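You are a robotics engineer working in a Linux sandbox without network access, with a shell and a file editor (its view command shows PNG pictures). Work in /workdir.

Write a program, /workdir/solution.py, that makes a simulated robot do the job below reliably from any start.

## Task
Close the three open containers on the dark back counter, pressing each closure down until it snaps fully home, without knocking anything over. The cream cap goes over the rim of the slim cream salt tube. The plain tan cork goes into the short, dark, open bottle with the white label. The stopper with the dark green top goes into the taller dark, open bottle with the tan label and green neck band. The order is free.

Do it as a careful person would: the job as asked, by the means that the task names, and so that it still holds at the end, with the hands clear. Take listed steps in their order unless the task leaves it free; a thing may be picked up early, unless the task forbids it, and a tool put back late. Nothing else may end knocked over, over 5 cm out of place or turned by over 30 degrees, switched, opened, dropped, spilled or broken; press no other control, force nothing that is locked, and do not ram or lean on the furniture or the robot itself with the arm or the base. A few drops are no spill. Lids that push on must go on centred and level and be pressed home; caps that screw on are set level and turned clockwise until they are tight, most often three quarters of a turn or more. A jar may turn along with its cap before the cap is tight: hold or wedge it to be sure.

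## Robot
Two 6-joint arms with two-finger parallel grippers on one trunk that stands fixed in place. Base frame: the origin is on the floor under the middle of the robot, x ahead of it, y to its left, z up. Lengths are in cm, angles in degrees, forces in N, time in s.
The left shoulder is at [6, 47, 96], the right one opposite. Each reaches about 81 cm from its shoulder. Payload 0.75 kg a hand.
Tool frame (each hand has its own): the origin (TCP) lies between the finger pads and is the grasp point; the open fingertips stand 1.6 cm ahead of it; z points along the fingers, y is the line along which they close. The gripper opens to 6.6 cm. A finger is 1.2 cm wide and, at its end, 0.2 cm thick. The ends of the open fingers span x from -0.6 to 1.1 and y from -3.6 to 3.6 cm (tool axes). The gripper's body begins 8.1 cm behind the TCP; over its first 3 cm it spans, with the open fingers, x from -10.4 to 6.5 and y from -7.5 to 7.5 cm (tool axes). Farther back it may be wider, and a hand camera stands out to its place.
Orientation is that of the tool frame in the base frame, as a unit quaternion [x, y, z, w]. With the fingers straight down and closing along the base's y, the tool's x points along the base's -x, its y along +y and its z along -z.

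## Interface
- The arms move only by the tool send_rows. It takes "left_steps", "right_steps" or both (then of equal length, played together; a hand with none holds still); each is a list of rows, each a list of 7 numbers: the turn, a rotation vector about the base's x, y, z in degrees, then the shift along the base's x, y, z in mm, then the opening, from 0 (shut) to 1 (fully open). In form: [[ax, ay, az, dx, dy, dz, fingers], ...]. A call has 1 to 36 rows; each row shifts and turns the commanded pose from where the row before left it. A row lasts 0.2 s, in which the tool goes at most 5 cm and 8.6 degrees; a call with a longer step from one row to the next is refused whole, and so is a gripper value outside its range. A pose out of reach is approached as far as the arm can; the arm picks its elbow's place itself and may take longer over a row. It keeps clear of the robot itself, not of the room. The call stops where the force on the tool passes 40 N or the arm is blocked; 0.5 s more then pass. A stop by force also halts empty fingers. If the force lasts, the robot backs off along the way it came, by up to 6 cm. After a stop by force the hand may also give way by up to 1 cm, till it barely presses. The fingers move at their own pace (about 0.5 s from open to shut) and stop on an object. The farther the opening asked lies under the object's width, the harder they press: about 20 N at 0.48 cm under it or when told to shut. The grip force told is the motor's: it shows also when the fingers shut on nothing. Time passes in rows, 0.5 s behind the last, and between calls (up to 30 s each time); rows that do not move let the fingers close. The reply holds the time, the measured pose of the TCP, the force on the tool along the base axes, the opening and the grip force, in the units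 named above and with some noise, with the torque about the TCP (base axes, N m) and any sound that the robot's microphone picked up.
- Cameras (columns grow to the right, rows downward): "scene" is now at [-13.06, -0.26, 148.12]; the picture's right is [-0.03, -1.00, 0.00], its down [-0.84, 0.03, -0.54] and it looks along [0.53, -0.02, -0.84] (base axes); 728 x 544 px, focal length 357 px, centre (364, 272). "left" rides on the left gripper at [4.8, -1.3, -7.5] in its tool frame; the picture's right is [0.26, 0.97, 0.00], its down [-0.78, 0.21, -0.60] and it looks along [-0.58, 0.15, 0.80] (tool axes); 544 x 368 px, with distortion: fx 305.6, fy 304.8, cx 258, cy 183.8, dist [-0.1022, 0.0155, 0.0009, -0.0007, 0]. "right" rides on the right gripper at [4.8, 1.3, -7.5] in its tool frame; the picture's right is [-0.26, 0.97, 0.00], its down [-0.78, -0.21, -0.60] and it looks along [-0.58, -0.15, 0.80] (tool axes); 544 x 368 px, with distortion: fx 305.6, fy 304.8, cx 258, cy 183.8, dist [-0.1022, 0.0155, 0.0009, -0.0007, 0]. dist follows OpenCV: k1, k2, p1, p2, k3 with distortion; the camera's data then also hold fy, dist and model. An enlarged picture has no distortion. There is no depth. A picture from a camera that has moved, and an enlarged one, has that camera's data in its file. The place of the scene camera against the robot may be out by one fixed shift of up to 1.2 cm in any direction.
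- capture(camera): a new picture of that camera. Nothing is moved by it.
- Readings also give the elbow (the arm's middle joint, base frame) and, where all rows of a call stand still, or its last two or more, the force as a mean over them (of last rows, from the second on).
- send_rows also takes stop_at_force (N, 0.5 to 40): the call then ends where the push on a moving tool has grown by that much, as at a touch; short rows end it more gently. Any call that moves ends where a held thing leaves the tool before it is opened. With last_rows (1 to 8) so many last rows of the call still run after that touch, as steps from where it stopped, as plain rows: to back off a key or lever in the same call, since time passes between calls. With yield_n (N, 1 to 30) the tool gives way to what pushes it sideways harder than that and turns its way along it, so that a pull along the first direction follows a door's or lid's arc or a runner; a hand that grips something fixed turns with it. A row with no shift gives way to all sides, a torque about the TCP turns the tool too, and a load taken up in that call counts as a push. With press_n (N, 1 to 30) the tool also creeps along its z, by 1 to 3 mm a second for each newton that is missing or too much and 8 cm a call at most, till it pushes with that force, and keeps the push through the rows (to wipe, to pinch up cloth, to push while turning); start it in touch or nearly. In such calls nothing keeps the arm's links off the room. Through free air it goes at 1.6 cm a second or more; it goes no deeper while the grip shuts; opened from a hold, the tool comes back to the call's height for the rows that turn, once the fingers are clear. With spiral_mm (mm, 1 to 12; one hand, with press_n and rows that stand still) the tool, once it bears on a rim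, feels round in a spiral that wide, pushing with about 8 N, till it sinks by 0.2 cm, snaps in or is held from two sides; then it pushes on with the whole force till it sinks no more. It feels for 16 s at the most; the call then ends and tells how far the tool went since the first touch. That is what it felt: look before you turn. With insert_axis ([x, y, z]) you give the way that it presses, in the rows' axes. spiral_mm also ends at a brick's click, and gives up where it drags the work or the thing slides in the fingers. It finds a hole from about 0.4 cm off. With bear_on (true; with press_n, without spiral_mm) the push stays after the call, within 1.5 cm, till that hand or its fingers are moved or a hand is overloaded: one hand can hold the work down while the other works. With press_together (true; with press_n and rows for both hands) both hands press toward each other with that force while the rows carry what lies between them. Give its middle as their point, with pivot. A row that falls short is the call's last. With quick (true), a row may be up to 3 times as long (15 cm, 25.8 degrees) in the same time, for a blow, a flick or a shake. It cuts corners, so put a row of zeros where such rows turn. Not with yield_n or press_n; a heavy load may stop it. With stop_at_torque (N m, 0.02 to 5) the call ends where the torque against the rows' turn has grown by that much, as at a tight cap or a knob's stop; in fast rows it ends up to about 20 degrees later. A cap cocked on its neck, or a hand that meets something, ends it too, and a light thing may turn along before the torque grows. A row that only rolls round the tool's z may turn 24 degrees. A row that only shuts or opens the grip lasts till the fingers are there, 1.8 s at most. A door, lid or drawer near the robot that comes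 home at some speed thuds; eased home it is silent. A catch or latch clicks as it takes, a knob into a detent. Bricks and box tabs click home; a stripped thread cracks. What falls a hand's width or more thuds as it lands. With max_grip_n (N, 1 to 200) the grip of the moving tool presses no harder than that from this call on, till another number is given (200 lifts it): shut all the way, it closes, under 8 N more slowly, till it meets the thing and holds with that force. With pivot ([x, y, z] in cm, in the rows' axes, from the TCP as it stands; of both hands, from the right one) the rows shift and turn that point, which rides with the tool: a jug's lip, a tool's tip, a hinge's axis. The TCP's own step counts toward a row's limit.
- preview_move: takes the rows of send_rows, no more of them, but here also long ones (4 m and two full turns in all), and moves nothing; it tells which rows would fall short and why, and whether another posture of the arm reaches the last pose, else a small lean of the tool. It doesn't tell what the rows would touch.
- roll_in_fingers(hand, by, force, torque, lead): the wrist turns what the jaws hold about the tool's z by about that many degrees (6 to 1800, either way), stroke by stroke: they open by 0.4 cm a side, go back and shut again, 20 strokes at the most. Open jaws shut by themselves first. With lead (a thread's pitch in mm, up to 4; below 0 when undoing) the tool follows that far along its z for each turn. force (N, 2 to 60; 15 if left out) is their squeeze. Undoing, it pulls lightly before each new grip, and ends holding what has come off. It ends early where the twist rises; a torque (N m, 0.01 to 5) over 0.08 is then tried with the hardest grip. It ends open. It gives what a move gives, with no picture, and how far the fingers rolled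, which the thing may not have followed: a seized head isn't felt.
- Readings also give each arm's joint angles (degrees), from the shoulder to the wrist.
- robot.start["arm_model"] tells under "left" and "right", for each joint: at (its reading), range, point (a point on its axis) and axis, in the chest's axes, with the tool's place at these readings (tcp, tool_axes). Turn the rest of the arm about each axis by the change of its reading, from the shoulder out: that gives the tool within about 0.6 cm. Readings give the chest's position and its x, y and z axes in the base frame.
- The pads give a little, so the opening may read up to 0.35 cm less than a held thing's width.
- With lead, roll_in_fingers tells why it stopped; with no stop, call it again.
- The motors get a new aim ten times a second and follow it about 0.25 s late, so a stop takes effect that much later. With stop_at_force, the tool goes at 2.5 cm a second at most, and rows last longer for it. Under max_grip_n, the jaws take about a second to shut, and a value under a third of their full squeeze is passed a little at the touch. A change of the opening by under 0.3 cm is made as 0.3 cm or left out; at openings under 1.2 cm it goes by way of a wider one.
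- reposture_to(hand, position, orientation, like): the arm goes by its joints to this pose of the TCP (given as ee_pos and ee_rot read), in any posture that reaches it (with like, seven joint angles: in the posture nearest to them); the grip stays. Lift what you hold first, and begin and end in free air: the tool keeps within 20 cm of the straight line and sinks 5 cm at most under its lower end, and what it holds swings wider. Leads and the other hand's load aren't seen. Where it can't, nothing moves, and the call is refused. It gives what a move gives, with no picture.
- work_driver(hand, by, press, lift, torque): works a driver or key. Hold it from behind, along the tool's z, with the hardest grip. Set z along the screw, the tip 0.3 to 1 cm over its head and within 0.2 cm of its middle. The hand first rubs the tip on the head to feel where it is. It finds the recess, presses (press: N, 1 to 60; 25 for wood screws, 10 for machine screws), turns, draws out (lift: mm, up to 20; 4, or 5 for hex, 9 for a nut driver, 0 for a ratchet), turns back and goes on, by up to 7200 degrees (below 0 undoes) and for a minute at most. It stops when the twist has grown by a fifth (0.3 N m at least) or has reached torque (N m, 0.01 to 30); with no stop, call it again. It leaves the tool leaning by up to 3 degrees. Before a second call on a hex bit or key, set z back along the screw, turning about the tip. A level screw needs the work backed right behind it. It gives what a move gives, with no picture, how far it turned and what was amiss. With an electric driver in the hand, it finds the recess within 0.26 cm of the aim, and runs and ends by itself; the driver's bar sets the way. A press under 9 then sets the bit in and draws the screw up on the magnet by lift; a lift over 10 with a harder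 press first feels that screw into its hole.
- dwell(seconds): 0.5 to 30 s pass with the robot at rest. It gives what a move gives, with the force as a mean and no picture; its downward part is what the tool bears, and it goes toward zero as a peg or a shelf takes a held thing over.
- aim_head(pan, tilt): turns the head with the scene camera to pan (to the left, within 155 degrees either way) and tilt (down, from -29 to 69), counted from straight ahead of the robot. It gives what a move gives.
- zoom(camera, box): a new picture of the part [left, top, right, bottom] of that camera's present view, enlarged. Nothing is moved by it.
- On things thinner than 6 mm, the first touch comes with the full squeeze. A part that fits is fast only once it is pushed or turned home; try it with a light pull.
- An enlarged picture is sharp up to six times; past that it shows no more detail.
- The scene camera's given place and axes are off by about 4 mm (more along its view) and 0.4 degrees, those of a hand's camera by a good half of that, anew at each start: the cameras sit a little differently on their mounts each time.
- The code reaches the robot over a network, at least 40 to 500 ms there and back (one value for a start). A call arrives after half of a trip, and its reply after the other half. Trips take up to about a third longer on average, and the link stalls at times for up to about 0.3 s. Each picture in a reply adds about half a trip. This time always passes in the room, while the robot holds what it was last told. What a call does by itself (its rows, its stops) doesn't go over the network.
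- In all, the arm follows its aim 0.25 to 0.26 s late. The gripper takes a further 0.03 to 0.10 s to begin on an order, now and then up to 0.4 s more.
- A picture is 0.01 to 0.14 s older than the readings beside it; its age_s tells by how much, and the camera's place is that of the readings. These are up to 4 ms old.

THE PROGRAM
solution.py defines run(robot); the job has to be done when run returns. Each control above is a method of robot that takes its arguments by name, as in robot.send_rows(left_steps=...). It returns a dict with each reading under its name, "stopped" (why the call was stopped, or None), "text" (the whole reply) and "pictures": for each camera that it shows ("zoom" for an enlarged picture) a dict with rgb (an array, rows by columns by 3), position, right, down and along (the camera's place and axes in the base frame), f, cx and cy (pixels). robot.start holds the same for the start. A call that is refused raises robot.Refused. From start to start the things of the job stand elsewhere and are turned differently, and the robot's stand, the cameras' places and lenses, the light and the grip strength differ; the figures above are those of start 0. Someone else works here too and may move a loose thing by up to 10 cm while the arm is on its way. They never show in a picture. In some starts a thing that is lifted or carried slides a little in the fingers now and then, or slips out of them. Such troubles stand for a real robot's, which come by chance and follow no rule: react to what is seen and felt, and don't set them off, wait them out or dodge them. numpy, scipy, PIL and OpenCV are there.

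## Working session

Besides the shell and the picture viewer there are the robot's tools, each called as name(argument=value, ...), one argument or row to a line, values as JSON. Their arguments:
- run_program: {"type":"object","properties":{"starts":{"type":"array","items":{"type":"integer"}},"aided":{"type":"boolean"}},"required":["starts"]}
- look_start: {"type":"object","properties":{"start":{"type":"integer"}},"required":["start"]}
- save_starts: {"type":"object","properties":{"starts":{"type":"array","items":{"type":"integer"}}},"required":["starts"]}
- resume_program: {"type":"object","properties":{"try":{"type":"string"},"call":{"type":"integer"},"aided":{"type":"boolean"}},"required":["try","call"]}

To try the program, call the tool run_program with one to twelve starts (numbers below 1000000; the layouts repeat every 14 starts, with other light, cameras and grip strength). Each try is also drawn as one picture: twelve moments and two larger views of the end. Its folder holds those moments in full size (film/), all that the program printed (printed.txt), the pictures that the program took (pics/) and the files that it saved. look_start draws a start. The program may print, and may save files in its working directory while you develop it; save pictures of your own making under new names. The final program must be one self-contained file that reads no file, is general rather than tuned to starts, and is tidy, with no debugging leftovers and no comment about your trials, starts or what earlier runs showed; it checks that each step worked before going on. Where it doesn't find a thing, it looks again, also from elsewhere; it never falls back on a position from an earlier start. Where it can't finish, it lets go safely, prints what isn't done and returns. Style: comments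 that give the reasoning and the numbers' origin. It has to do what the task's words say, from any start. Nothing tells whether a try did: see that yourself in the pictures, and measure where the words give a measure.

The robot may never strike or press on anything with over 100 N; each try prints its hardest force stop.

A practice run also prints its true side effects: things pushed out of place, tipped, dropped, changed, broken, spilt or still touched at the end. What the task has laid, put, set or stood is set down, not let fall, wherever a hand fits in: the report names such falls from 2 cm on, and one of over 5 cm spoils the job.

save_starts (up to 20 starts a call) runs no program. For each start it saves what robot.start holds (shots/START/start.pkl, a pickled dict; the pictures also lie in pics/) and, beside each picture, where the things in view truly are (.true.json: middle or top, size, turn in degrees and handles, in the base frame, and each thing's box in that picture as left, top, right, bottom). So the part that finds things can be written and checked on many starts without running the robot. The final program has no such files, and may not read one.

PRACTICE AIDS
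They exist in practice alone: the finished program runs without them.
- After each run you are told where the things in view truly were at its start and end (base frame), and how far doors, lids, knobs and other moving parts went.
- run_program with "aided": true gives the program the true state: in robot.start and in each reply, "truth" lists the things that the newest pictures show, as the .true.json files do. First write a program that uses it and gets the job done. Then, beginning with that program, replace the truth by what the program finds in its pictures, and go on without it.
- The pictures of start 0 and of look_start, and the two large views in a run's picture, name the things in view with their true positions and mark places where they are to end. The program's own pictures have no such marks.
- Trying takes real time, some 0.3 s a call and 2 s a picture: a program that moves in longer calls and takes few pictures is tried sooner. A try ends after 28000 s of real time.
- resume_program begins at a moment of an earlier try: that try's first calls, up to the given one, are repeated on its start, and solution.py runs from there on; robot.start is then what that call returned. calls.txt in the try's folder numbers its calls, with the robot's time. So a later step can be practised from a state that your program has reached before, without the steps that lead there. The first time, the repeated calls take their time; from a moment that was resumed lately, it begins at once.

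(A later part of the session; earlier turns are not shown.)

View /workdir/dev/m.png

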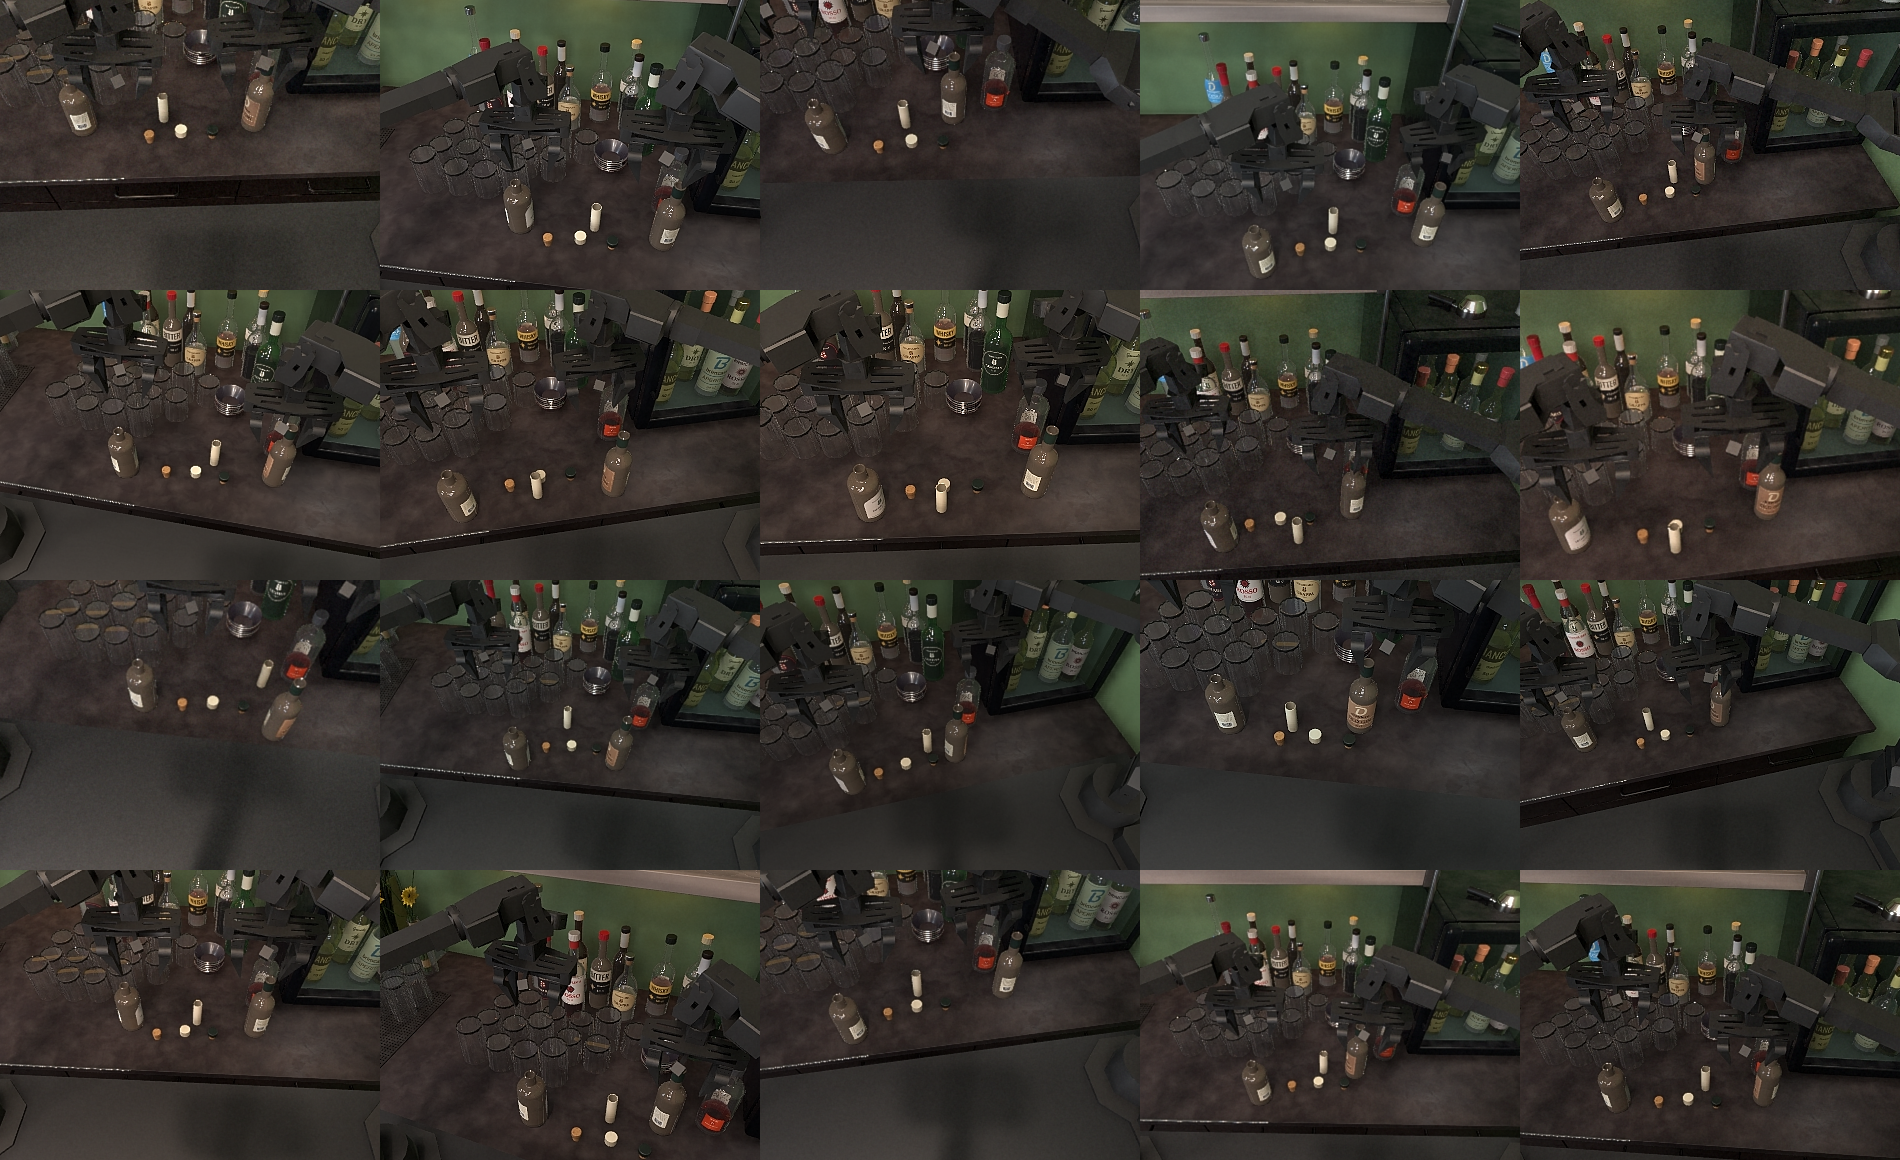

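```bash
cd /workdir && cat > solution.py <<'E'
import numpy as np, pickle
from scipy.spatial.transform import Rotation as Rot
def proj(p,X):
    d=np.array(X)-p['position']
    return p['cx']+p['f']*d@p['right']/(d@p['along']),p['cy']+p['f']*d@p['down']/(d@p['along'])
def run(robot):
    log=[]
    T=robot.start['truth']
    print(type(T),str(T)[:300])
    r=robot.aim_head(pan=0,tilt=52); print(r['text'],r.keys(),r['pictures'].keys())
    r=robot.capture(camera='scene'); print(r['text'],r.keys()); p=r['pictures']['scene']
    things=T if isinstance(T,list) else T['things']
    seen=[]
    for o in things:
        if o['name'] in('salt tube','salt tube cap','gin bottle','gin bottle stopper') and o['centre'] not in seen:
            seen.append(o['centre'])
            u,v=proj(p,o['centre'])
            r=robot.zoom(camera='scene',box=[int(u-60),int(v-45),int(u+60),int(v+45)])
            z=r['pictures']['zoom']; print(o['name'],{a:(b if a!='rgb' else b.shape) for a,b in z.items()})
    print(r['text'])
    r=robot.zoom(camera='left',box=[40,50,240,190]); z=r['pictures']['zoom']; print({a:(b if a!='rgb' else b.shape) for a,b in z.items()})
    r=robot.zoom(camera='left',box=[0,0,544,368]); z=r['pictures']['zoom']; print({a:(b if a!='rgb' else b.shape) for a,b in z.items()})
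    r=robot.zoom(camera='right',box=[160,130,300,330]); z=r['pictures']['zoom']; print({a:(b if a!='rgb' else b.shape) for a,b in z.items()})
    r=robot.send_rows(left_steps=[[0,0,0,0,0,0,0]]); print(r['text'],r['pictures'].keys())
    r=robot.preview_move(left_steps=[[0,0,0,100,0,-200,0],[0,0,170,0,0,0,0]]); print(r['text'],r.keys())
    r=robot.capture(camera='left')
E
```

```text
(no output)
```

run_program(
  starts=[0],
  aided=true,
)

```text
start 0: the program ran to its end; ended at 7 s after 14 calls; force stops 0; side effects: none; picture: runs/002_start0/film.png
truly, at the start (base frame, cm): salt tube middle [47.9, 2.4, 78.4], turned 42.0 degrees; gin bottle middle [46.2, 23.2, 82.1], turned 103.0 degrees; gin bottle middle [45.9, -21.1, 84.5], turned -171.0 degrees; gin bottle stopper middle [41.0, 6.0, 75.5], turned -90.0 degrees; syrup bottle cap middle [56.0, -24.0, 94.6], turned -98.0 degrees; salt tube cap middle [43.0, -2.0, 75.0], turned -90.0 degrees; gin bottle stopper middle [42.0, -10.0, 75.5], turned -90.0 degrees; tall ribbed glass middle [57.0, 17.6, 80.2], turned -46.0 degrees; ribbed glass middle [57.0, 26.0, 78.4], turned -57.0 degrees; syrup bottle middle [56.0, -24.0, 84.6], turned -98.0 degrees
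truly, at the end (base frame, cm): salt tube middle [47.9, 2.4, 78.4], turned 42.0 degrees; gin bottle middle [46.2, 23.2, 82.1], turned 103.0 degrees; gin bottle middle [45.9, -21.1, 84.5], turned -171.0 degrees; gin bottle stopper middle [41.0, 6.0, 75.5], turned -90.0 degrees; syrup bottle cap middle [56.0, -24.0, 94.6], turned -98.0 degrees; salt tube cap middle [43.0, -2.0, 75.0], turned -90.0 degrees; gin bottle stopper middle [42.0, -10.0, 75.5], turned -90.0 degrees; tall ribbed glass middle [57.0, 17.6, 80.2], turned -46.0 degrees; ribbed glass middle [57.0, 26.0, 78.4], turned -57.0 degrees; syrup bottle middle [56.0, -24.0, 84.6], turned -98.0 degrees
-1.0000e-02,  1.4891e+02]), 'right': array([-2.e-04, -1.e+00,  0.e+00]), 'down': array([-7.874e-01,  2.000e-04, -6.164e-01]), 'along': array([ 6.164e-01, -1.000e-04, -7.874e-01]), 'f': 2160.2, 'cx': 321.7, 'cy': 229.7, 'age_s': 0.04, 'rgb': (544, 728, 3)}
gin bottle stopper {'position': array([-1.2360e+01, -1.0000e-02,  1.4891e+02]), 'right': array([-2.e-04, -1.e+00,  0.e+00]), 'down': array([-7.874e-01,  2.000e-04, -6.164e-01]), 'along': array([ 6.164e-01, -1.000e-04, -7.874e-01]), 'f': 2160.2, 'cx': 128.3, 'cy': 217.6, 'age_s': 0.052, 'rgb': (544, 728, 3)}
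6.04 times; it has an f, cx and cy of its own
{'position': array([ 22.78,   7.82, 113.08]), 'right': array([-0.2561,  0.9665,  0.0144]), 'down': array([0.7798, 0.1977, 0.5941]), 'along': array([ 0.5713,  0.1633, -0.8042]), 'f': 749.8, 'cx': 582.2, 'cy': 355.4, 'age_s': 0.038, 'rgb': (371, 544, 3)}
{'position': array([ 22.78,   7.82, 113.08]), 'right': array([-0.2561,  0.9665,  0.0144]), 'down': array([0.7798, 0.1977, 0.5941]), 'along': array([ 0.5713,  0.1633, -0.8042]), 'f': 268.4, 'cx': 254.9, 'cy': 186.1, 'age_s': 0.05, 'rgb': (371, 544, 3)}
{'position': array([ 21.47, -11.23, 116.64]), 'right': array([ 0.256 ,  0.9665, -0.0134]), 'down': array([ 0.7773, -0.1976,  0.5972]), 'along': array([ 0.5746, -0.1634, -0.802 ]), 'f': 550.2, 'cx': 324.2, 'cy': 98.4, 'age_s': 0.019, 'rgb': (371, 544, 3)}
t: 6.5
left_ee_pos: [27.52, 9.26, 105.54]
left_ee_rot: [0.0, 1.0, 0.008, -0.004]
left_wrist_force: [-4.6, 8.5, -5.5]
left_mean force: [-4.46, 7.91, -5.93]
left_wrist_torque: [-0.27, -0.23, -0.03]
left_finger_gap: 0.0
left_gripper_force: 14.2
left_joint angles: [60.3, 15.8, 0.0, 69.8, 0.0, 95.4, 60.3]
left_elbow: [12.92, 34.9, 123.18]
right_ee_pos: [26.21, -12.51, 108.94]
right_ee_rot: [0.0, 1.0, -0.006, -0.002]
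right_wrist_force: [1.2, 1.4, 2.6]
right_mean force: [0.76, 2.34, 2.05]
right_wrist_torque: [-0.11, 0.05, 0.03]
right_finger_gap: 6.59
right_gripper_force: 0.0
right_joint angles: [59.7, 8.9, 0.0, 73.1, -0.1, 98.7, 59.6]
right_elbow: [11.28, -37.89, 124.7]
left joints allow a turn about the tool's z of: [230.0, -110.0]
chest position: [0.01, 0.01, 95.99]
chest axes: [[1.0, 0.0, 0.0], [0.0, 1.0, 0.0], [0.0, 0.0, 1.0]]
head pan, tilt: [0.0, 51.9] dict_keys([])
left hand would fall short: row 2 (row 2: joint 6 at its end (1 is at the shoulder); short by 0.3 cm and 44.0 degrees; another posture of the arm reaches the last pose) dict_keys(['stopped', 'text', 'left hand would fall short', 'truth', 'pictures'])
```

```bash
cd /workdir && ls runs/002_start0 runs/002_start0/pics && head -c 1500 runs/002_start0/printed.txt; cat runs/002_start0/calls.txt | cut -c1-150; cat > dev/mont.py <<'E'
import sys
from PIL import Image,ImageDraw
import os
def mont(fs,out,cols=3,w=None):
    ims=[Image.open(f).convert('RGB') for f in fs]
    if w: ims=[m.resize((w,int(m.height*w/m.width)),Image.LANCZOS) for m in ims]
    W=max(m.width for m in ims);H=max(m.height for m in ims)
    M=Image.new('RGB',(W*cols,H*((len(ims)+cols-1)//cols)))
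    for i,(m,f) in enumerate(zip(ims,fs)):
        ImageDraw.Draw(m).text((3,3),os.path.basename(f),fill=(255,255,0))
        M.paste(m,(W*(i%cols),H*(i//cols)))
    M.save(out)
if __name__=='__main__':
    mont(sys.argv[3:],'/workdir/dev/m.png',int(sys.argv[1]),int(sys.argv[2]))
E
python3 dev/mont.py 3 600 runs/002_start0/pics/*zoom*.png runs/002_start0/pics/*left.png
```

```text
runs/002_start0:
calls.txt
film
film.png
pics
printed.txt
solution.py

runs/002_start0/pics:
000_left.json
000_left.png
000_right.json
000_right.png
000_scene.json
000_scene.png
002_scene.json
002_scene.png
003_zoom.json
003_zoom.png
004_zoom.json
004_zoom.png
005_zoom.json
005_zoom.png
006_zoom.json
006_zoom.png
007_zoom.json
007_zoom.png
008_zoom.json
008_zoom.png
009_zoom.json
009_zoom.png
010_zoom.json
010_zoom.png
011_zoom.json
011_zoom.png
015_left.json
015_left.png
<class 'list'> [{'name': 'salt tube', 'centre': [47.9, 2.4, 78.4], 'size': [2.4, 2.4, 8.8], 'yaw': 42.0, 'tilt': 0, 'foot_top_z': [74.0, 82.8]}, {'name': 'gin bottle', 'centre': [46.2, 23.2, 82.1], 'size': [6.8, 6.8, 16.2], 'yaw': 103.0, 'tilt': 0, 'foot_top_z': [74.0, 90.2]}, {'name': 'gin bottle', 'centre': [45.
t: 1.2
left_ee_pos: [27.52, 9.24, 105.56]
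left_ee_rot: [0.0, 1.0, 0.007, -0.003]
left_wrist_force: [-3.8, 5.3, -4.7]
left_wrist_torque: [-0.2, -0.22, -0.01]
left_finger_gap: 6.59
left_gripper_force: 0.0
left_joint angles: [60.3, 15.8, 0.0, 69.8, 0.0, 95.3, 60.3]
left_elbow: [12.92, 34.9, 123.18]
right_ee_pos: [26.21, -12.51, 108.94]
right_ee_rot: [0.0, 1.0, -0.006, -0.002]
right_wrist_force: [0.2, 2.8, 2.6]
right_wrist_torque: [-0.09, 0.05, 0.0]
right_finger_gap: 6.59
right_gripper_force: 0.1
right_joint angles: [59.7, 8.9, 0.0, 73.1, -0.1, 98.8, 59.6]
right_elbow: [11.28, -37.89, 124.7]
chest position: [0.01, 0.01, 95.99]
chest axes: [[1.0, 0.0, 0.0], [0.0, 1.0, 0.0], [0.0, 0.0, 1.0]]
head pan, tilt: [0.0, 51.9] dict_keys(['stopped', 'text', 't', 'left_ee_pos', 'left_ee_rot', 'left_wrist_force', 'left_wrist_torque', 'left_finger_gap', 'left_gripper_force', 'left_joint angles', 'left_elbow', 'right_ee_pos', 'right_ee_rot', 'right_wrist_force', 'right_wrist_torque', 'right_finger_gap', 'right_gripper_force', 'right_joint angles', 'right_elbow', 'chest position', 'chest axes', 'head pan, tilt', 'truth', 'pictures']) dict_keys([])
taken dict_keys(['stopped', 'text', 't1 1.2 s aim_head
2 1.5 s capture
3 1.9 s zoom
4 2.3 s zoom
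5 2.6 s zoom
6 3.0 s zoom
7 3.4 s zoom
8 3.8 s zoom
9 4.2 s zoom
10 4.6 s zoom
11 5.0 s zoom
12 6.5 s send_rows
13 6.7 s preview_move
14 7.0 s capture
```

View /workdir/dev/m.png

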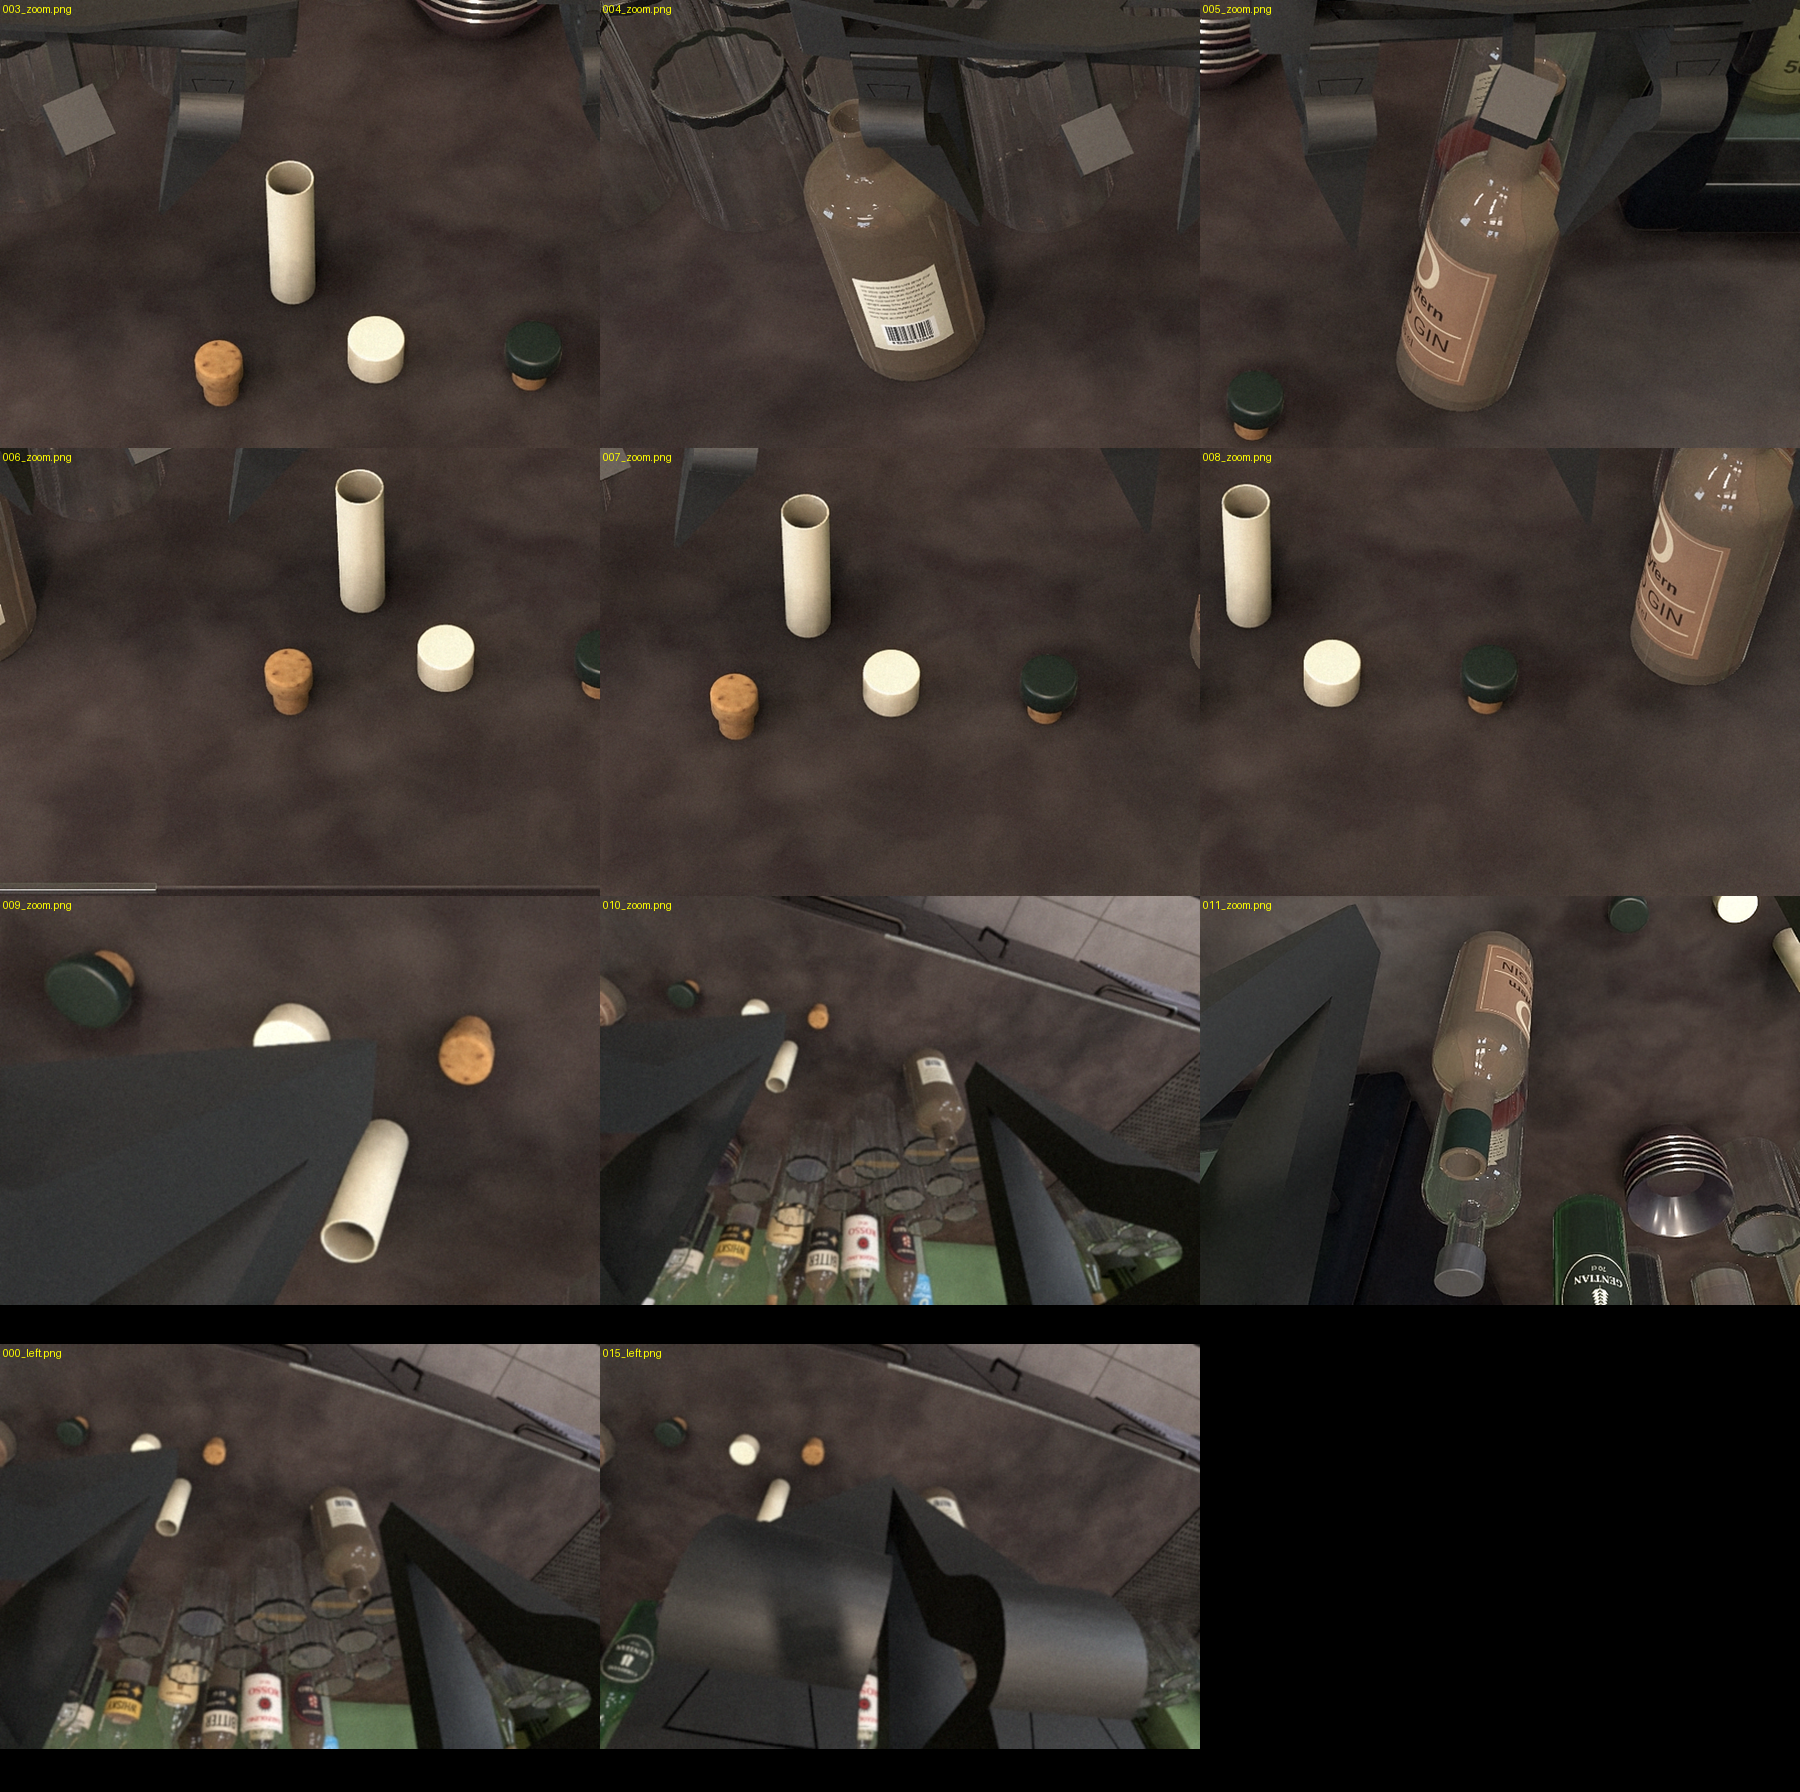

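View /workdir/runs/002_start0/film.png

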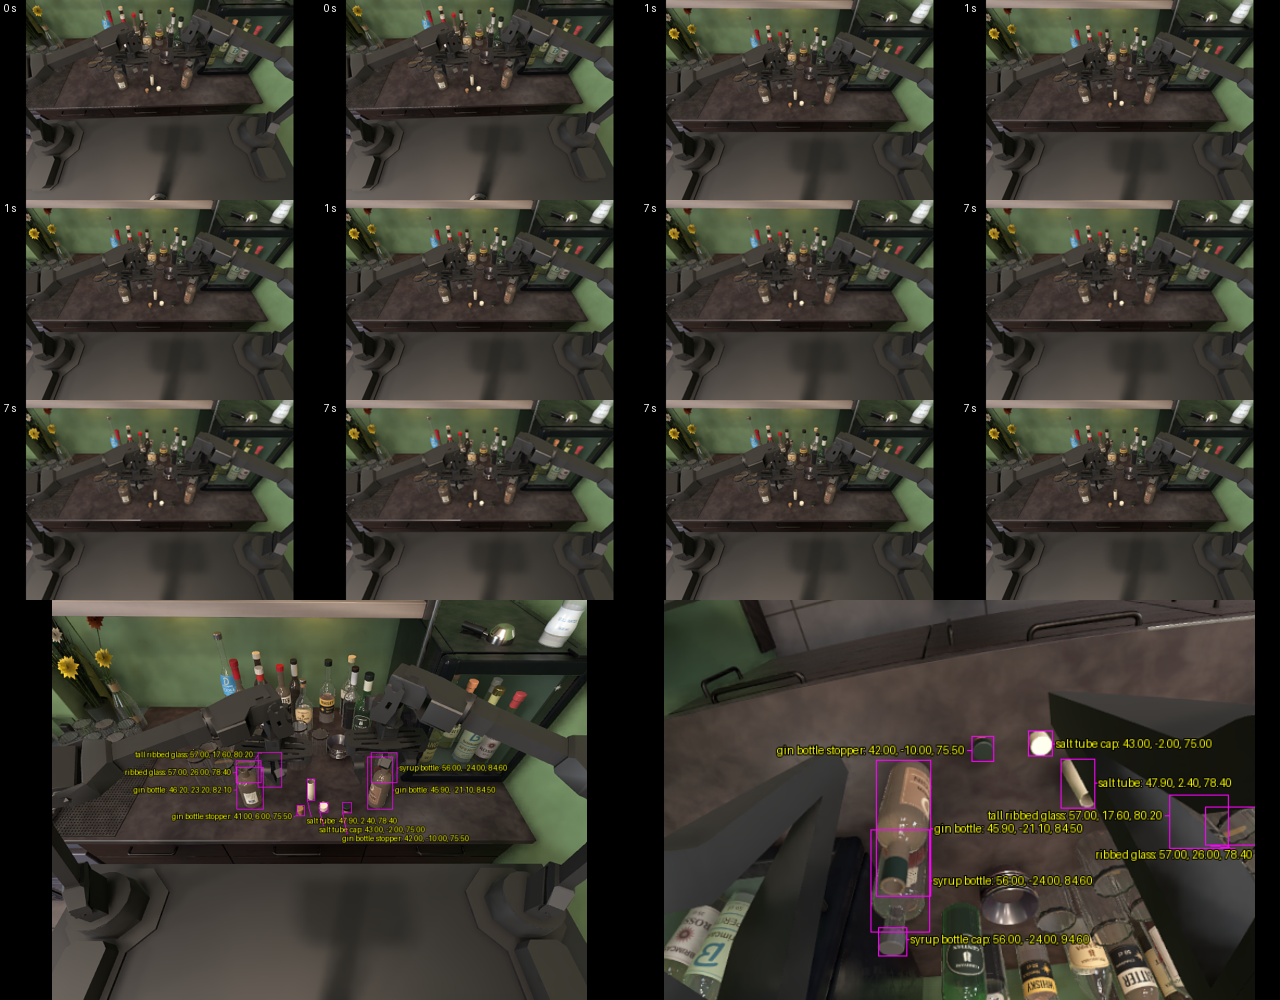

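```bash
cd /workdir && cat > dev/lib0.py <<'E'
import numpy as np, pickle
from scipy.spatial.transform import Rotation as Rot
np.set_printoptions(precision=2,suppress=True,linewidth=200)
def unit(v): 
    v=np.asarray(v,float); return v/np.linalg.norm(v)
def proj(p,X):
    d=np.array(X)-p['position']
    return p['cx']+p['f']*d@p['right']/(d@p['along']),p['cy']+p['f']*d@p['down']/(d@p['along'])
def toolR(yaw,tilt):
    a,t=np.radians([yaw,tilt])
    h=np.array([np.cos(a),np.sin(a),0]); y=np.array([-np.sin(a),np.cos(a),0])
    z=h*np.sin(t)+np.array([0,0,-np.cos(t)])
    return np.column_stack([np.cross(y,z),y,z])
class Arm:
    def __init__(s,robot,side):
        s.robot=robot;s.side=side;s.read(robot.start);s.cp=s.p.copy();s.cR=s.R.copy();s.g=1.0
    def read(s,r):
        k=s.side
        s.r=r;s.p=np.array(r[k+'_ee_pos']);s.R=Rot.from_quat(r[k+'_ee_rot']).as_matrix();s.F=np.array(r[k+'_wrist_force']);s.gap=r[k+'_finger_gap'];s.q=np.array(r[k+'_joint angles'])
    def go(s,p=None,R=None,g=None,v=3.0,w=7,still=0,pr=True,**kw):
        p=s.cp if p is None else np.array(p,float);R=s.cR if R is None else R
        if g is not None: s.g=g
        rv=Rot.from_matrix(R@s.cR.T).as_rotvec(degrees=True);d=p-s.cp
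        n=max(1,int(np.ceil(max(np.linalg.norm(d)/v,np.linalg.norm(rv)/w))))
        rows=[[*map(float,rv/n),*map(float,d*10/n),s.g]]*n+[[0]*6+[s.g]]*still
        for i in range(0,len(rows),36):
            r=s.robot.send_rows(**{s.side+'_steps':rows[i:i+36]},**kw)
        s.cp=p.copy();s.cR=R.copy();s.read(r)
        if pr: s.show()
        return r
    def show(s):
        print(s.side[0],'t',s.r['t'],'cmd',s.cp,'p',s.p,'err',s.p-s.cp,'rerr',Rot.from_matrix(s.R@s.cR.T).as_rotvec(degrees=True).round(1),'F',s.F,'gap',s.gap,s.r['stopped'] or '')
E
cat > dev/e2.py <<'E'
def run(robot):
    L=Arm(robot,'left');Rr=Arm(robot,'right')
    robot.aim_head(pan=0,tilt=50)
    Rr.go([20,-32,108],toolR(45,30))
    L.go([20,32,108],toolR(-45,30))
    p=robot.capture(camera='scene')['pictures']['scene']
    robot.capture(camera='left');robot.capture(camera='right')
    log=[]
    C=p['position']
    # gripper outline from three sides
    P=np.array([26,0,112.]); v=unit(P-C); yv=np.array([0,-1.,0])
    for name,R,g in [('x',np.column_stack([v,np.cross(yv,v),yv]),1),('x',np.column_stack([v,np.cross(yv,v),yv]),0.4),('y',np.column_stack([np.cross(v,yv),v,yv]),0.4),('-x',np.column_stack([-v,np.cross(yv,-v),yv]),0.4),('-x',np.column_stack([-v,np.cross(yv,-v),yv]),0.)]:
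        L.go(P,R,g)
        u,w=proj(p,L.p-L.R[:,2]*11)
        z=robot.zoom(camera='scene',box=[u-120,w-90,u+120,w+90])['pictures']['zoom']
        log.append((name,L.p,L.R,L.gap,L.q,z))
    L.go([30,10,108],toolR(-50,30),1)
    L.go([36,8,90])
    for k in range(3): L.go()
    for ax in range(3):
        for sg in (1,-1):
            for k in range(7):
                d=np.zeros(3);d[ax]=0.1*sg
                L.go(L.cp+d)
    L.read(robot.dwell(seconds=3));L.show()
    L.read(robot.dwell(seconds=10));L.show()
    pickle.dump(log,open('grip.pkl','wb'))
E
cat dev/lib0.py dev/e2.py > solution.py
```

```text
(no output)
```

run_program(
  starts=[0],
  aided=true,
)

```text
start 0: the program ran to its end; ended at 87 s after 65 calls; force stops 0; side effects: none; picture: runs/003_start0/film.png
truly, at the start (base frame, cm): salt tube middle [47.9, 2.4, 78.4], turned 42.0 degrees; gin bottle middle [46.2, 23.2, 82.1], turned 103.0 degrees; gin bottle middle [45.9, -21.1, 84.5], turned -171.0 degrees; gin bottle stopper middle [41.0, 6.0, 75.5], turned -90.0 degrees; syrup bottle cap middle [56.0, -24.0, 94.6], turned -98.0 degrees; salt tube cap middle [43.0, -2.0, 75.0], turned -90.0 degrees; gin bottle stopper middle [42.0, -10.0, 75.5], turned -90.0 degrees; tall ribbed glass middle [57.0, 17.6, 80.2], turned -46.0 degrees; ribbed glass middle [57.0, 26.0, 78.4], turned -57.0 degrees; syrup bottle middle [56.0, -24.0, 84.6], turned -98.0 degrees
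truly, at the end (base frame, cm): salt tube middle [47.9, 2.4, 78.4], turned 42.0 degrees; gin bottle middle [46.2, 23.2, 82.1], turned 103.0 degrees; gin bottle middle [45.9, -21.1, 84.5], turned -171.0 degrees; gin bottle stopper middle [41.0, 6.0, 75.5], turned -90.0 degrees; salt tube cap middle [43.0, -2.0, 75.0], turned -90.0 degrees; gin bottle stopper middle [42.0, -10.0, 75.5], turned -90.0 degrees; tall ribbed glass middle [57.0, 17.6, 80.2], turned -46.0 degrees; ribbed glass middle [57.0, 26.0, 78.4], turned -57.0 degrees; ribbed glass middle [65.5, 8.1, 78.4], turned 9.0 degrees; middle drawer middle [51.2, 7.4, 61.9], slid to 0.0 (shut 0.0, open 36.0); ribbed glass middle [65.5, 16.4, 78.4], turned -2.0 degrees; ribbed glass middle [57.0, 34.0, 78.4], turned -68.0 degrees; tall ribbed glass middle [65.5, 24.8, 80.2], turned -13.0 degrees; syrup bottle cap middle [56.0, -24.0, 94.6], turned -98.0 degrees; syrup bottle middle [56.0, -24.0, 84.6], turned -98.0 degrees; tall ribbed glass middle [74.0, 7.4, 80.2], turned 64.0 degrees
truly, parts that move: wine cooler door turns from 0 (shut) to 88 (open) degrees: 0 at the start, 0 to 0 on the way, 0 at the end; middle drawer slides from 0 (shut) to 360 (open) mm: 0 at the start, 0 to 0 on the way, 0 at the end
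3 90. ] p [35.78  8.78 89.57] err [-0.22  0.48 -0.43] rerr [ 0.6  1.4 -0.6] F [-1.6  3.5 -3.8] gap 6.59 
l t 56.8 cmd [36.   8.2 90. ] p [35.66  8.71 89.57] err [-0.34  0.51 -0.43] rerr [ 0.6  1.4 -0.6] F [-1.1  4.7 -4.7] gap 6.59 
l t 57.8 cmd [36.   8.1 90. ] p [35.67  8.69 89.59] err [-0.33  0.59 -0.41] rerr [ 0.5  1.3 -0.5] F [-6.6  9.6 -3.8] gap 6.59 
l t 58.8 cmd [36.  8. 90.] p [35.7   8.56 89.75] err [-0.3   0.56 -0.25] rerr [ 0.4  1.2 -0.7] F [-6.1 10.5 -3.7] gap 6.59 
l t 59.8 cmd [36.   8.  90.1] p [35.71  8.54 89.78] err [-0.29  0.54 -0.32] rerr [ 0.4  1.2 -0.7] F [-6.3 10.5 -3.7] gap 6.59 
l t 60.7 cmd [36.   8.  90.2] p [35.69  8.57 89.78] err [-0.31  0.57 -0.42] rerr [ 0.5  1.3 -0.5] F [-6.7  8.2 -4.2] gap 6.59 
l t 61.7 cmd [36.   8.  90.3] p [35.72  8.53 89.83] err [-0.28  0.53 -0.47] rerr [ 0.5  1.3 -0.5] F [-5.6  9.2 -4.6] gap 6.59 
l t 62.7 cmd [36.   8.  90.4] p [35.7   8.55 89.82] err [-0.3   0.55 -0.58] rerr [ 0.6  1.4 -0.5] F [-6.6  7.4 -6. ] gap 6.59 
l t 63.7 cmd [36.   8.  90.5] p [35.72  8.51 89.9 ] err [-0.28  0.51 -0.6 ] rerr [ 0.8  1.5 -0.6] F [-4.9  7.8 -5.1] gap 6.59 
l t 64.6 cmd [36.   8.  90.6] p [35.7   8.53 89.89] err [-0.3   0.53 -0.71] rerr [ 0.8  1.6 -0.6] F [-3.9  5.9 -6. ] gap 6.59 
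l t 65.6 cmd [36.   8.  90.7] p [35.68  8.56 89.87] err [-0.32  0.56 -0.83] rerr [ 0.9  1.7 -0.6] F [-1.6  5.1 -6.8] gap 6.59 
l t 66.6 cmd [36.   8.  90.6] p [35.68  8.55 89.89] err [-0.32  0.55 -0.71] rerr [ 0.9  1.7 -0.6] F [-2.8  4.4 -5.2] gap 6.59 
l t 67.6 cmd [36.   8.  90.5] p [35.68  8.55 89.89] err [-0.32  0.55 -0.61] rerr [ 0.9  1.7 -0.6] F [-1.8  4.8 -3.5] gap 6.59 
l t 68.6 cmd [36.   8.  90.4] p [35.7   8.53 89.91] err [-0.3   0.53 -0.49] rerr [ 0.8  1.6 -0.6] F [-0.8  4.1 -2.4] gap 6.59 
l t 69.5 cmd [36.   8.  90.3] p [35.73  8.5  89.92] err [-0.27  0.5  -0.38] rerr [ 0.8  1.5 -0.6] F [-2.6  5.3 -1.1] gap 6.59 
l t 70.5 cmd [36.   8.  90.2] p [35.76  8.47 89.95] err [-0.24  0.47 -0.25] rerr [ 0.5  1.3 -0.5] F [-1.3  2.6 -0.9] gap 6.59 
l t 71.5 cmd [36.   8.  90.1] p [35.8   8.42 89.99] err [-0.2   0.42 -0.11] rerr [ 0.4  1.3 -0.6] F [ 2.4 -1.7  1.1] gap 6.59 
l t 72.5 cmd [36.  8. 90.] p [35.83  8.37 90.04] err [-0.17  0.37  0.04] rerr [ 0.3  1.2 -0.6] F [-0.1  0.9  1.1] gap 6.59 
l t 76.2 cmd [36.  8. 90.] p [35.83  8.37 90.04] err [-0.17  0.37  0.04] rerr [ 0.2  1.1 -0.6] F [0.3 1.3 1.2] gap 6.59 
l t 87.0 cmd [36.  8. 90.] p [35.83  8.37 90.04] err [-0.17  0.37  0.04] rerr [ 0.2  1.1 -0.6] F [0.5 1.2 0.4] gap 6.59
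```

```bash
cd /workdir && ls runs/003_start0; head -42 runs/003_start0/printed.txt | cut -c1-150; cat > dev/g1.py <<'E'
import sys; sys.path.insert(0,'/workdir/dev')
from lib0 import *
import cv2
log=pickle.load(open('/workdir/runs/003_start0/grip.pkl','rb'))
out=[]
for name,P,R,gap,q,z in log:
    im=(255*(z['rgb']/255.)**0.5).astype(np.uint8)[:,:,::-1].copy()
    im=np.clip((im.astype(float)-50)*2,0,255).astype(np.uint8)
    a=1 if 'x' in name else 0
    for i in range(-12,13,2):
        for k in range(-24,3,2):
            u,v=proj(z,P+R[:,a]*i+R[:,2]*k)
            cv2.circle(im,(int(u),int(v)),2 if (i%10==0 and k%10==0) else 1,(0,255,255) if (i%10==0 or k%10==0) else ((0,255,0) if i>0 else (0,0,255)),-1)
    cv2.putText(im,f'{name} {gap}',(5,20),0,.6,(255,255,255));out.append(im)
out.append(cv2.imread('/workdir/runs/003_start0/pics/'+sorted(f for f in __import__('os').listdir('/workdir/runs/003_start0/pics') if f.endswith('scene.png'))[1]))
cv2.imwrite('/workdir/dev/m.png',np.vstack([np.hstack(out[i:i+2]) for i in (0,2,4)]))
E
python3 dev/g1.py
```

```text
calls.txt
film
film.png
grip.pkl
pics
printed.txt
solution.py
r t 3.6 cmd [ 20. -32. 108.] p [ 19.97 -31.83 108.45] err [-0.03  0.17  0.45] rerr [0.1 0.8 0.3] F [2.8 5.  9.6] gap 6.59 
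l t 6.2 cmd [ 20.  32. 108.] p [ 20.08  31.65 108.65] err [ 0.08 -0.35  0.65] rerr [-0.2  1.1 -0.4] F [ 2.7 -6.9  9.5] gap 6.59 
l t 10.9 cmd [ 26.   0. 112.] p [ 25.91   0.19 112.17] err [-0.09  0.19  0.17] rerr [ 1.5  0.8 -1. ] F [-9.6 10.3 -2.8] gap 6.59 
l t 12.5 cmd [ 26.   0. 112.] p [ 25.98   0.06 112.21] err [-0.02  0.06  0.21] rerr [ 1.4  0.7 -1. ] F [-8.5 11.1 -0.6] gap 2.59 
l t 16.3 cmd [ 26.   0. 112.] p [ 26.11  -0.07 112.64] err [ 0.11 -0.07  0.64] rerr [-0.9 -0.4 -0.2] F [ 2.7 -2.2  5.8] gap 2.59 
l t 20.1 cmd [ 26.   0. 112.] p [ 26.24  -0.22 111.97] err [ 0.24 -0.22 -0.03] rerr [0.5 0.  1.3] F [ 4.8 -3.1  0.6] gap 2.59 
l t 21.6 cmd [ 26.   0. 112.] p [ 26.25  -0.22 111.95] err [ 0.25 -0.22 -0.05] rerr [0.5 0.4 1.3] F [ 7.5 -7.1  1.5] gap 0.0 
l t 26.4 cmd [ 30.  10. 108.] p [ 30.16   9.72 107.48] err [ 0.16 -0.28 -0.52] rerr [ 0.7  1.8 -0.3] F [ 10.2 -14.1   5.4] gap 6.59 
l t 28.5 cmd [36.  8. 90.] p [35.71  7.98 90.86] err [-0.29 -0.02  0.86] rerr [-0.6  0.4 -0.8] F [ 0.9 -3.4  6.3] gap 6.59 
l t 29.5 cmd [36.  8. 90.] p [35.72  7.96 90.81] err [-0.28 -0.04  0.81] rerr [-0.7  0.4 -0.8] F [ 1.5 -3.1  7.2] gap 6.59 
l t 30.6 cmd [36.  8. 90.] p [35.72  7.96 90.81] err [-0.28 -0.04  0.81] rerr [-0.7  0.4 -0.8] F [ 1.4 -4.6  7.8] gap 6.59 
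l t 31.6 cmd [36.  8. 90.] p [35.72  7.96 90.81] err [-0.28 -0.04  0.81] rerr [-0.7  0.4 -0.8] F [ 1.4 -3.7  6.1] gap 6.59 
l t 32.6 cmd [36.1  8.  90. ] p [35.74  8.01 90.66] err [-0.36  0.01  0.66] rerr [-0.5  0.6 -0.8] F [-3.   0.9  4.6] gap 6.59 
l t 33.5 cmd [36.2  8.  90. ] p [35.78  8.05 90.55] err [-0.42  0.05  0.55] rerr [-0.4  0.5 -0.8] F [-5.5  4.5  2.5] gap 6.59 
l t 34.5 cmd [36.3  8.  90. ] p [35.9   8.15 90.47] err [-0.4   0.15  0.47] rerr [-0.2  0.6 -0.8] F [-7.   5.7  1.4] gap 6.59 
l t 35.5 cmd [36.4  8.  90. ] p [36.05  8.27 90.42] err [-0.35  0.27  0.42] rerr [-0.2  0.7 -0.9] F [-8.1  9.2  0.6] gap 6.59 
l t 36.4 cmd [36.5  8.  90. ] p [36.01  8.28 90.28] err [-0.49  0.28  0.28] rerr [-0.1  0.9 -0.9] F [-10.   10.9  -0.9] gap 6.59 
l t 37.4 cmd [36.6  8.  90. ] p [36.22  8.33 90.31] err [-0.38  0.33  0.31] rerr [-0.1  0.8 -0.8] F [-11.4  12.3  -0.5] gap 6.59 
l t 38.3 cmd [36.7  8.  90. ] p [36.22  8.33 90.31] err [-0.48  0.33  0.31] rerr [-0.1  0.8 -0.8] F [-11.9  12.5  -1. ] gap 6.59 
l t 39.3 cmd [36.6  8.  90. ] p [36.22  8.33 90.31] err [-0.38  0.33  0.31] rerr [-0.1  0.8 -0.8] F [-11.   12.9  -0.3] gap 6.59 
l t 40.3 cmd [36.5  8.  90. ] p [36.22  8.33 90.32] err [-0.28  0.33  0.32] rerr [-0.1  0.8 -0.8] F [-7.   9.9  0.4] gap 6.59 
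l t 41.3 cmd [36.4  8.  90. ] p [36.22  8.33 90.32] err [-0.18  0.33  0.32] rerr [-0.1  0.8 -0.8] F [-5.   6.5  0.7] gap 6.59 
l t 42.2 cmd [36.3  8.  90. ] p [36.23  8.33 90.32] err [-0.07  0.33  0.32] rerr [-0.2  0.9 -0.6] F [-1.3  4.5  1.1] gap 6.59 
l t 43.2 cmd [36.2  8.  90. ] p [36.13  8.29 90.3 ] err [-0.07  0.29  0.3 ] rerr [-0.2  0.9 -0.6] F [-3.1  6.1  0.8] gap 6.59 
l t 44.2 cmd [36.1  8.  90. ] p [36.06  8.22 90.31] err [-0.04  0.22  0.31] rerr [-0.2  0.9 -0.6] F [ 2.9 -1.9  2.3] gap 6.59 
l t 45.1 cmd [36.  8. 90.] p [36.01  8.16 90.31] err [0.01 0.16 0.31] rerr [-0.2  0.9 -0.6] F [ 5.9 -4.8  3.5] gap 6.59 
l t 46.1 cmd [36.   8.1 90. ] p [36.    8.17 90.3 ] err [0.   0.07 0.3 ] rerr [-0.1  1.  -0.6] F [ 5.  -6.   3.6] gap 6.59 
l t 47.1 cmd [36.   8.2 90. ] p [35.89  8.29 90.09] err [-0.11  0.09  0.09] rerr [ 0.1  1.  -0.6] F [ 5.6 -8.9  3.1] gap 6.59 
l t 48.1 cmd [36.   8.3 90. ] p [35.83  8.37 89.98] err [-0.17  0.07 -0.02] rerr [ 0.3  1.1 -0.8] F [ 6.5 -8.7  2.7] gap 6.59 
l t 49.1 cmd [36.   8.4 90. ] p [35.81  8.43 89.88] err [-0.19  0.03 -0.12] rerr [ 0.3  1.1 -0.8] F [ 5.9 -8.8  2.1] gap 6.59 
l t 50.0 cmd [36.   8.5 90. ] p [35.76  8.5  89.83] err [-0.24  0.   -0.17] rerr [ 0.5  1.2 -0.9] F [  6.8 -10.5   2.4] gap 6.59 
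l t 51.0 cmd [36.   8.6 90. ] p [35.73  8.59 89.72] err [-0.27 -0.01 -0.28] rerr [ 0.5  1.3 -0.9] F [  6.6 -11.9   0.8] gap 6.59 
l t 52.0 cmd [36.   8.7 90. ] p [35.8   8.74 89.62] err [-0.2   0.04 -0.38] rerr [ 0.5  1.4 -0.9] F [  7.6 -11.    0. ] gap 6.59 
l t 52.9 cmd [36.   8.6 90. ] p [35.77  8.77 89.57] err [-0.23  0.17 -0.43] rerr [ 0.6  1.4 -0.9] F [ 7.4 -9.1 -0.9] gap 6.59 
l t 53.9 cmd [36.   8.5 90. ] p [35.77  8.77 89.57] err [-0.23  0.27 -0.43] rerr [ 0.6  1.4 -0.8] F [ 4.8 -4.9 -1. ] gap 6.59 
l t 54.9 cmd [36.   8.4 90. ] p [35.78  8.78 89.57] err [-0.22  0.38 -0.43] rerr [ 0.6  1.4 -0.7] F [ 1.4 -0.4 -1.5] gap 6.59 
l t 55.9 cmd [36.   8.3 90. ] p [35.78  8.78 89.57] err [-0.22  0.48 -0.43] rerr [ 0.6  1.4 -0.6] F [-1.6  3.5 -3.8] gap 6.59 
l t 56.8 cmd [36.   8.2 90. ] p [35.66  8.71 89.57] err [-0.34  0.51 -0.43] rerr [ 0.6  1.4 -0.6] F [-1.1  4.7 -4.7] gap 6.59 
l t 57.8 cmd [36.   8.1 90. ] p [35.67  8.69 89.59] err [-0.33  0.59 -0.41] rerr [ 0.5  1.3 -0.5] F [-6.6  9.6 -3.8] gap 6.59 
l t 58.8 cmd [36.  8. 90.] p [35.7   8.56 89.75] err [-0.3   0.56 -0.25] rerr [ 0.4  1.2 -0.7] F [-6.1 10.5 -3.7] gap 6.59 
l t 59.8 cmd [36.   8.  90.1] p [35.71  8.54 89.78] err [-0.29  0.54 -0.32] rerr [ 0.4  1.2 -0.7] F [-6.3 10.5 -3.7] gap 6.59 
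l t 60.7 cmd [36.   8.  90.2] p [35.69  8.57 89.78] err [-0.31  0.57 -0.42] rerr [ 0.5  1.3 -0.5] F [-6.7  8.2 -4.2] gap 6.59 
```

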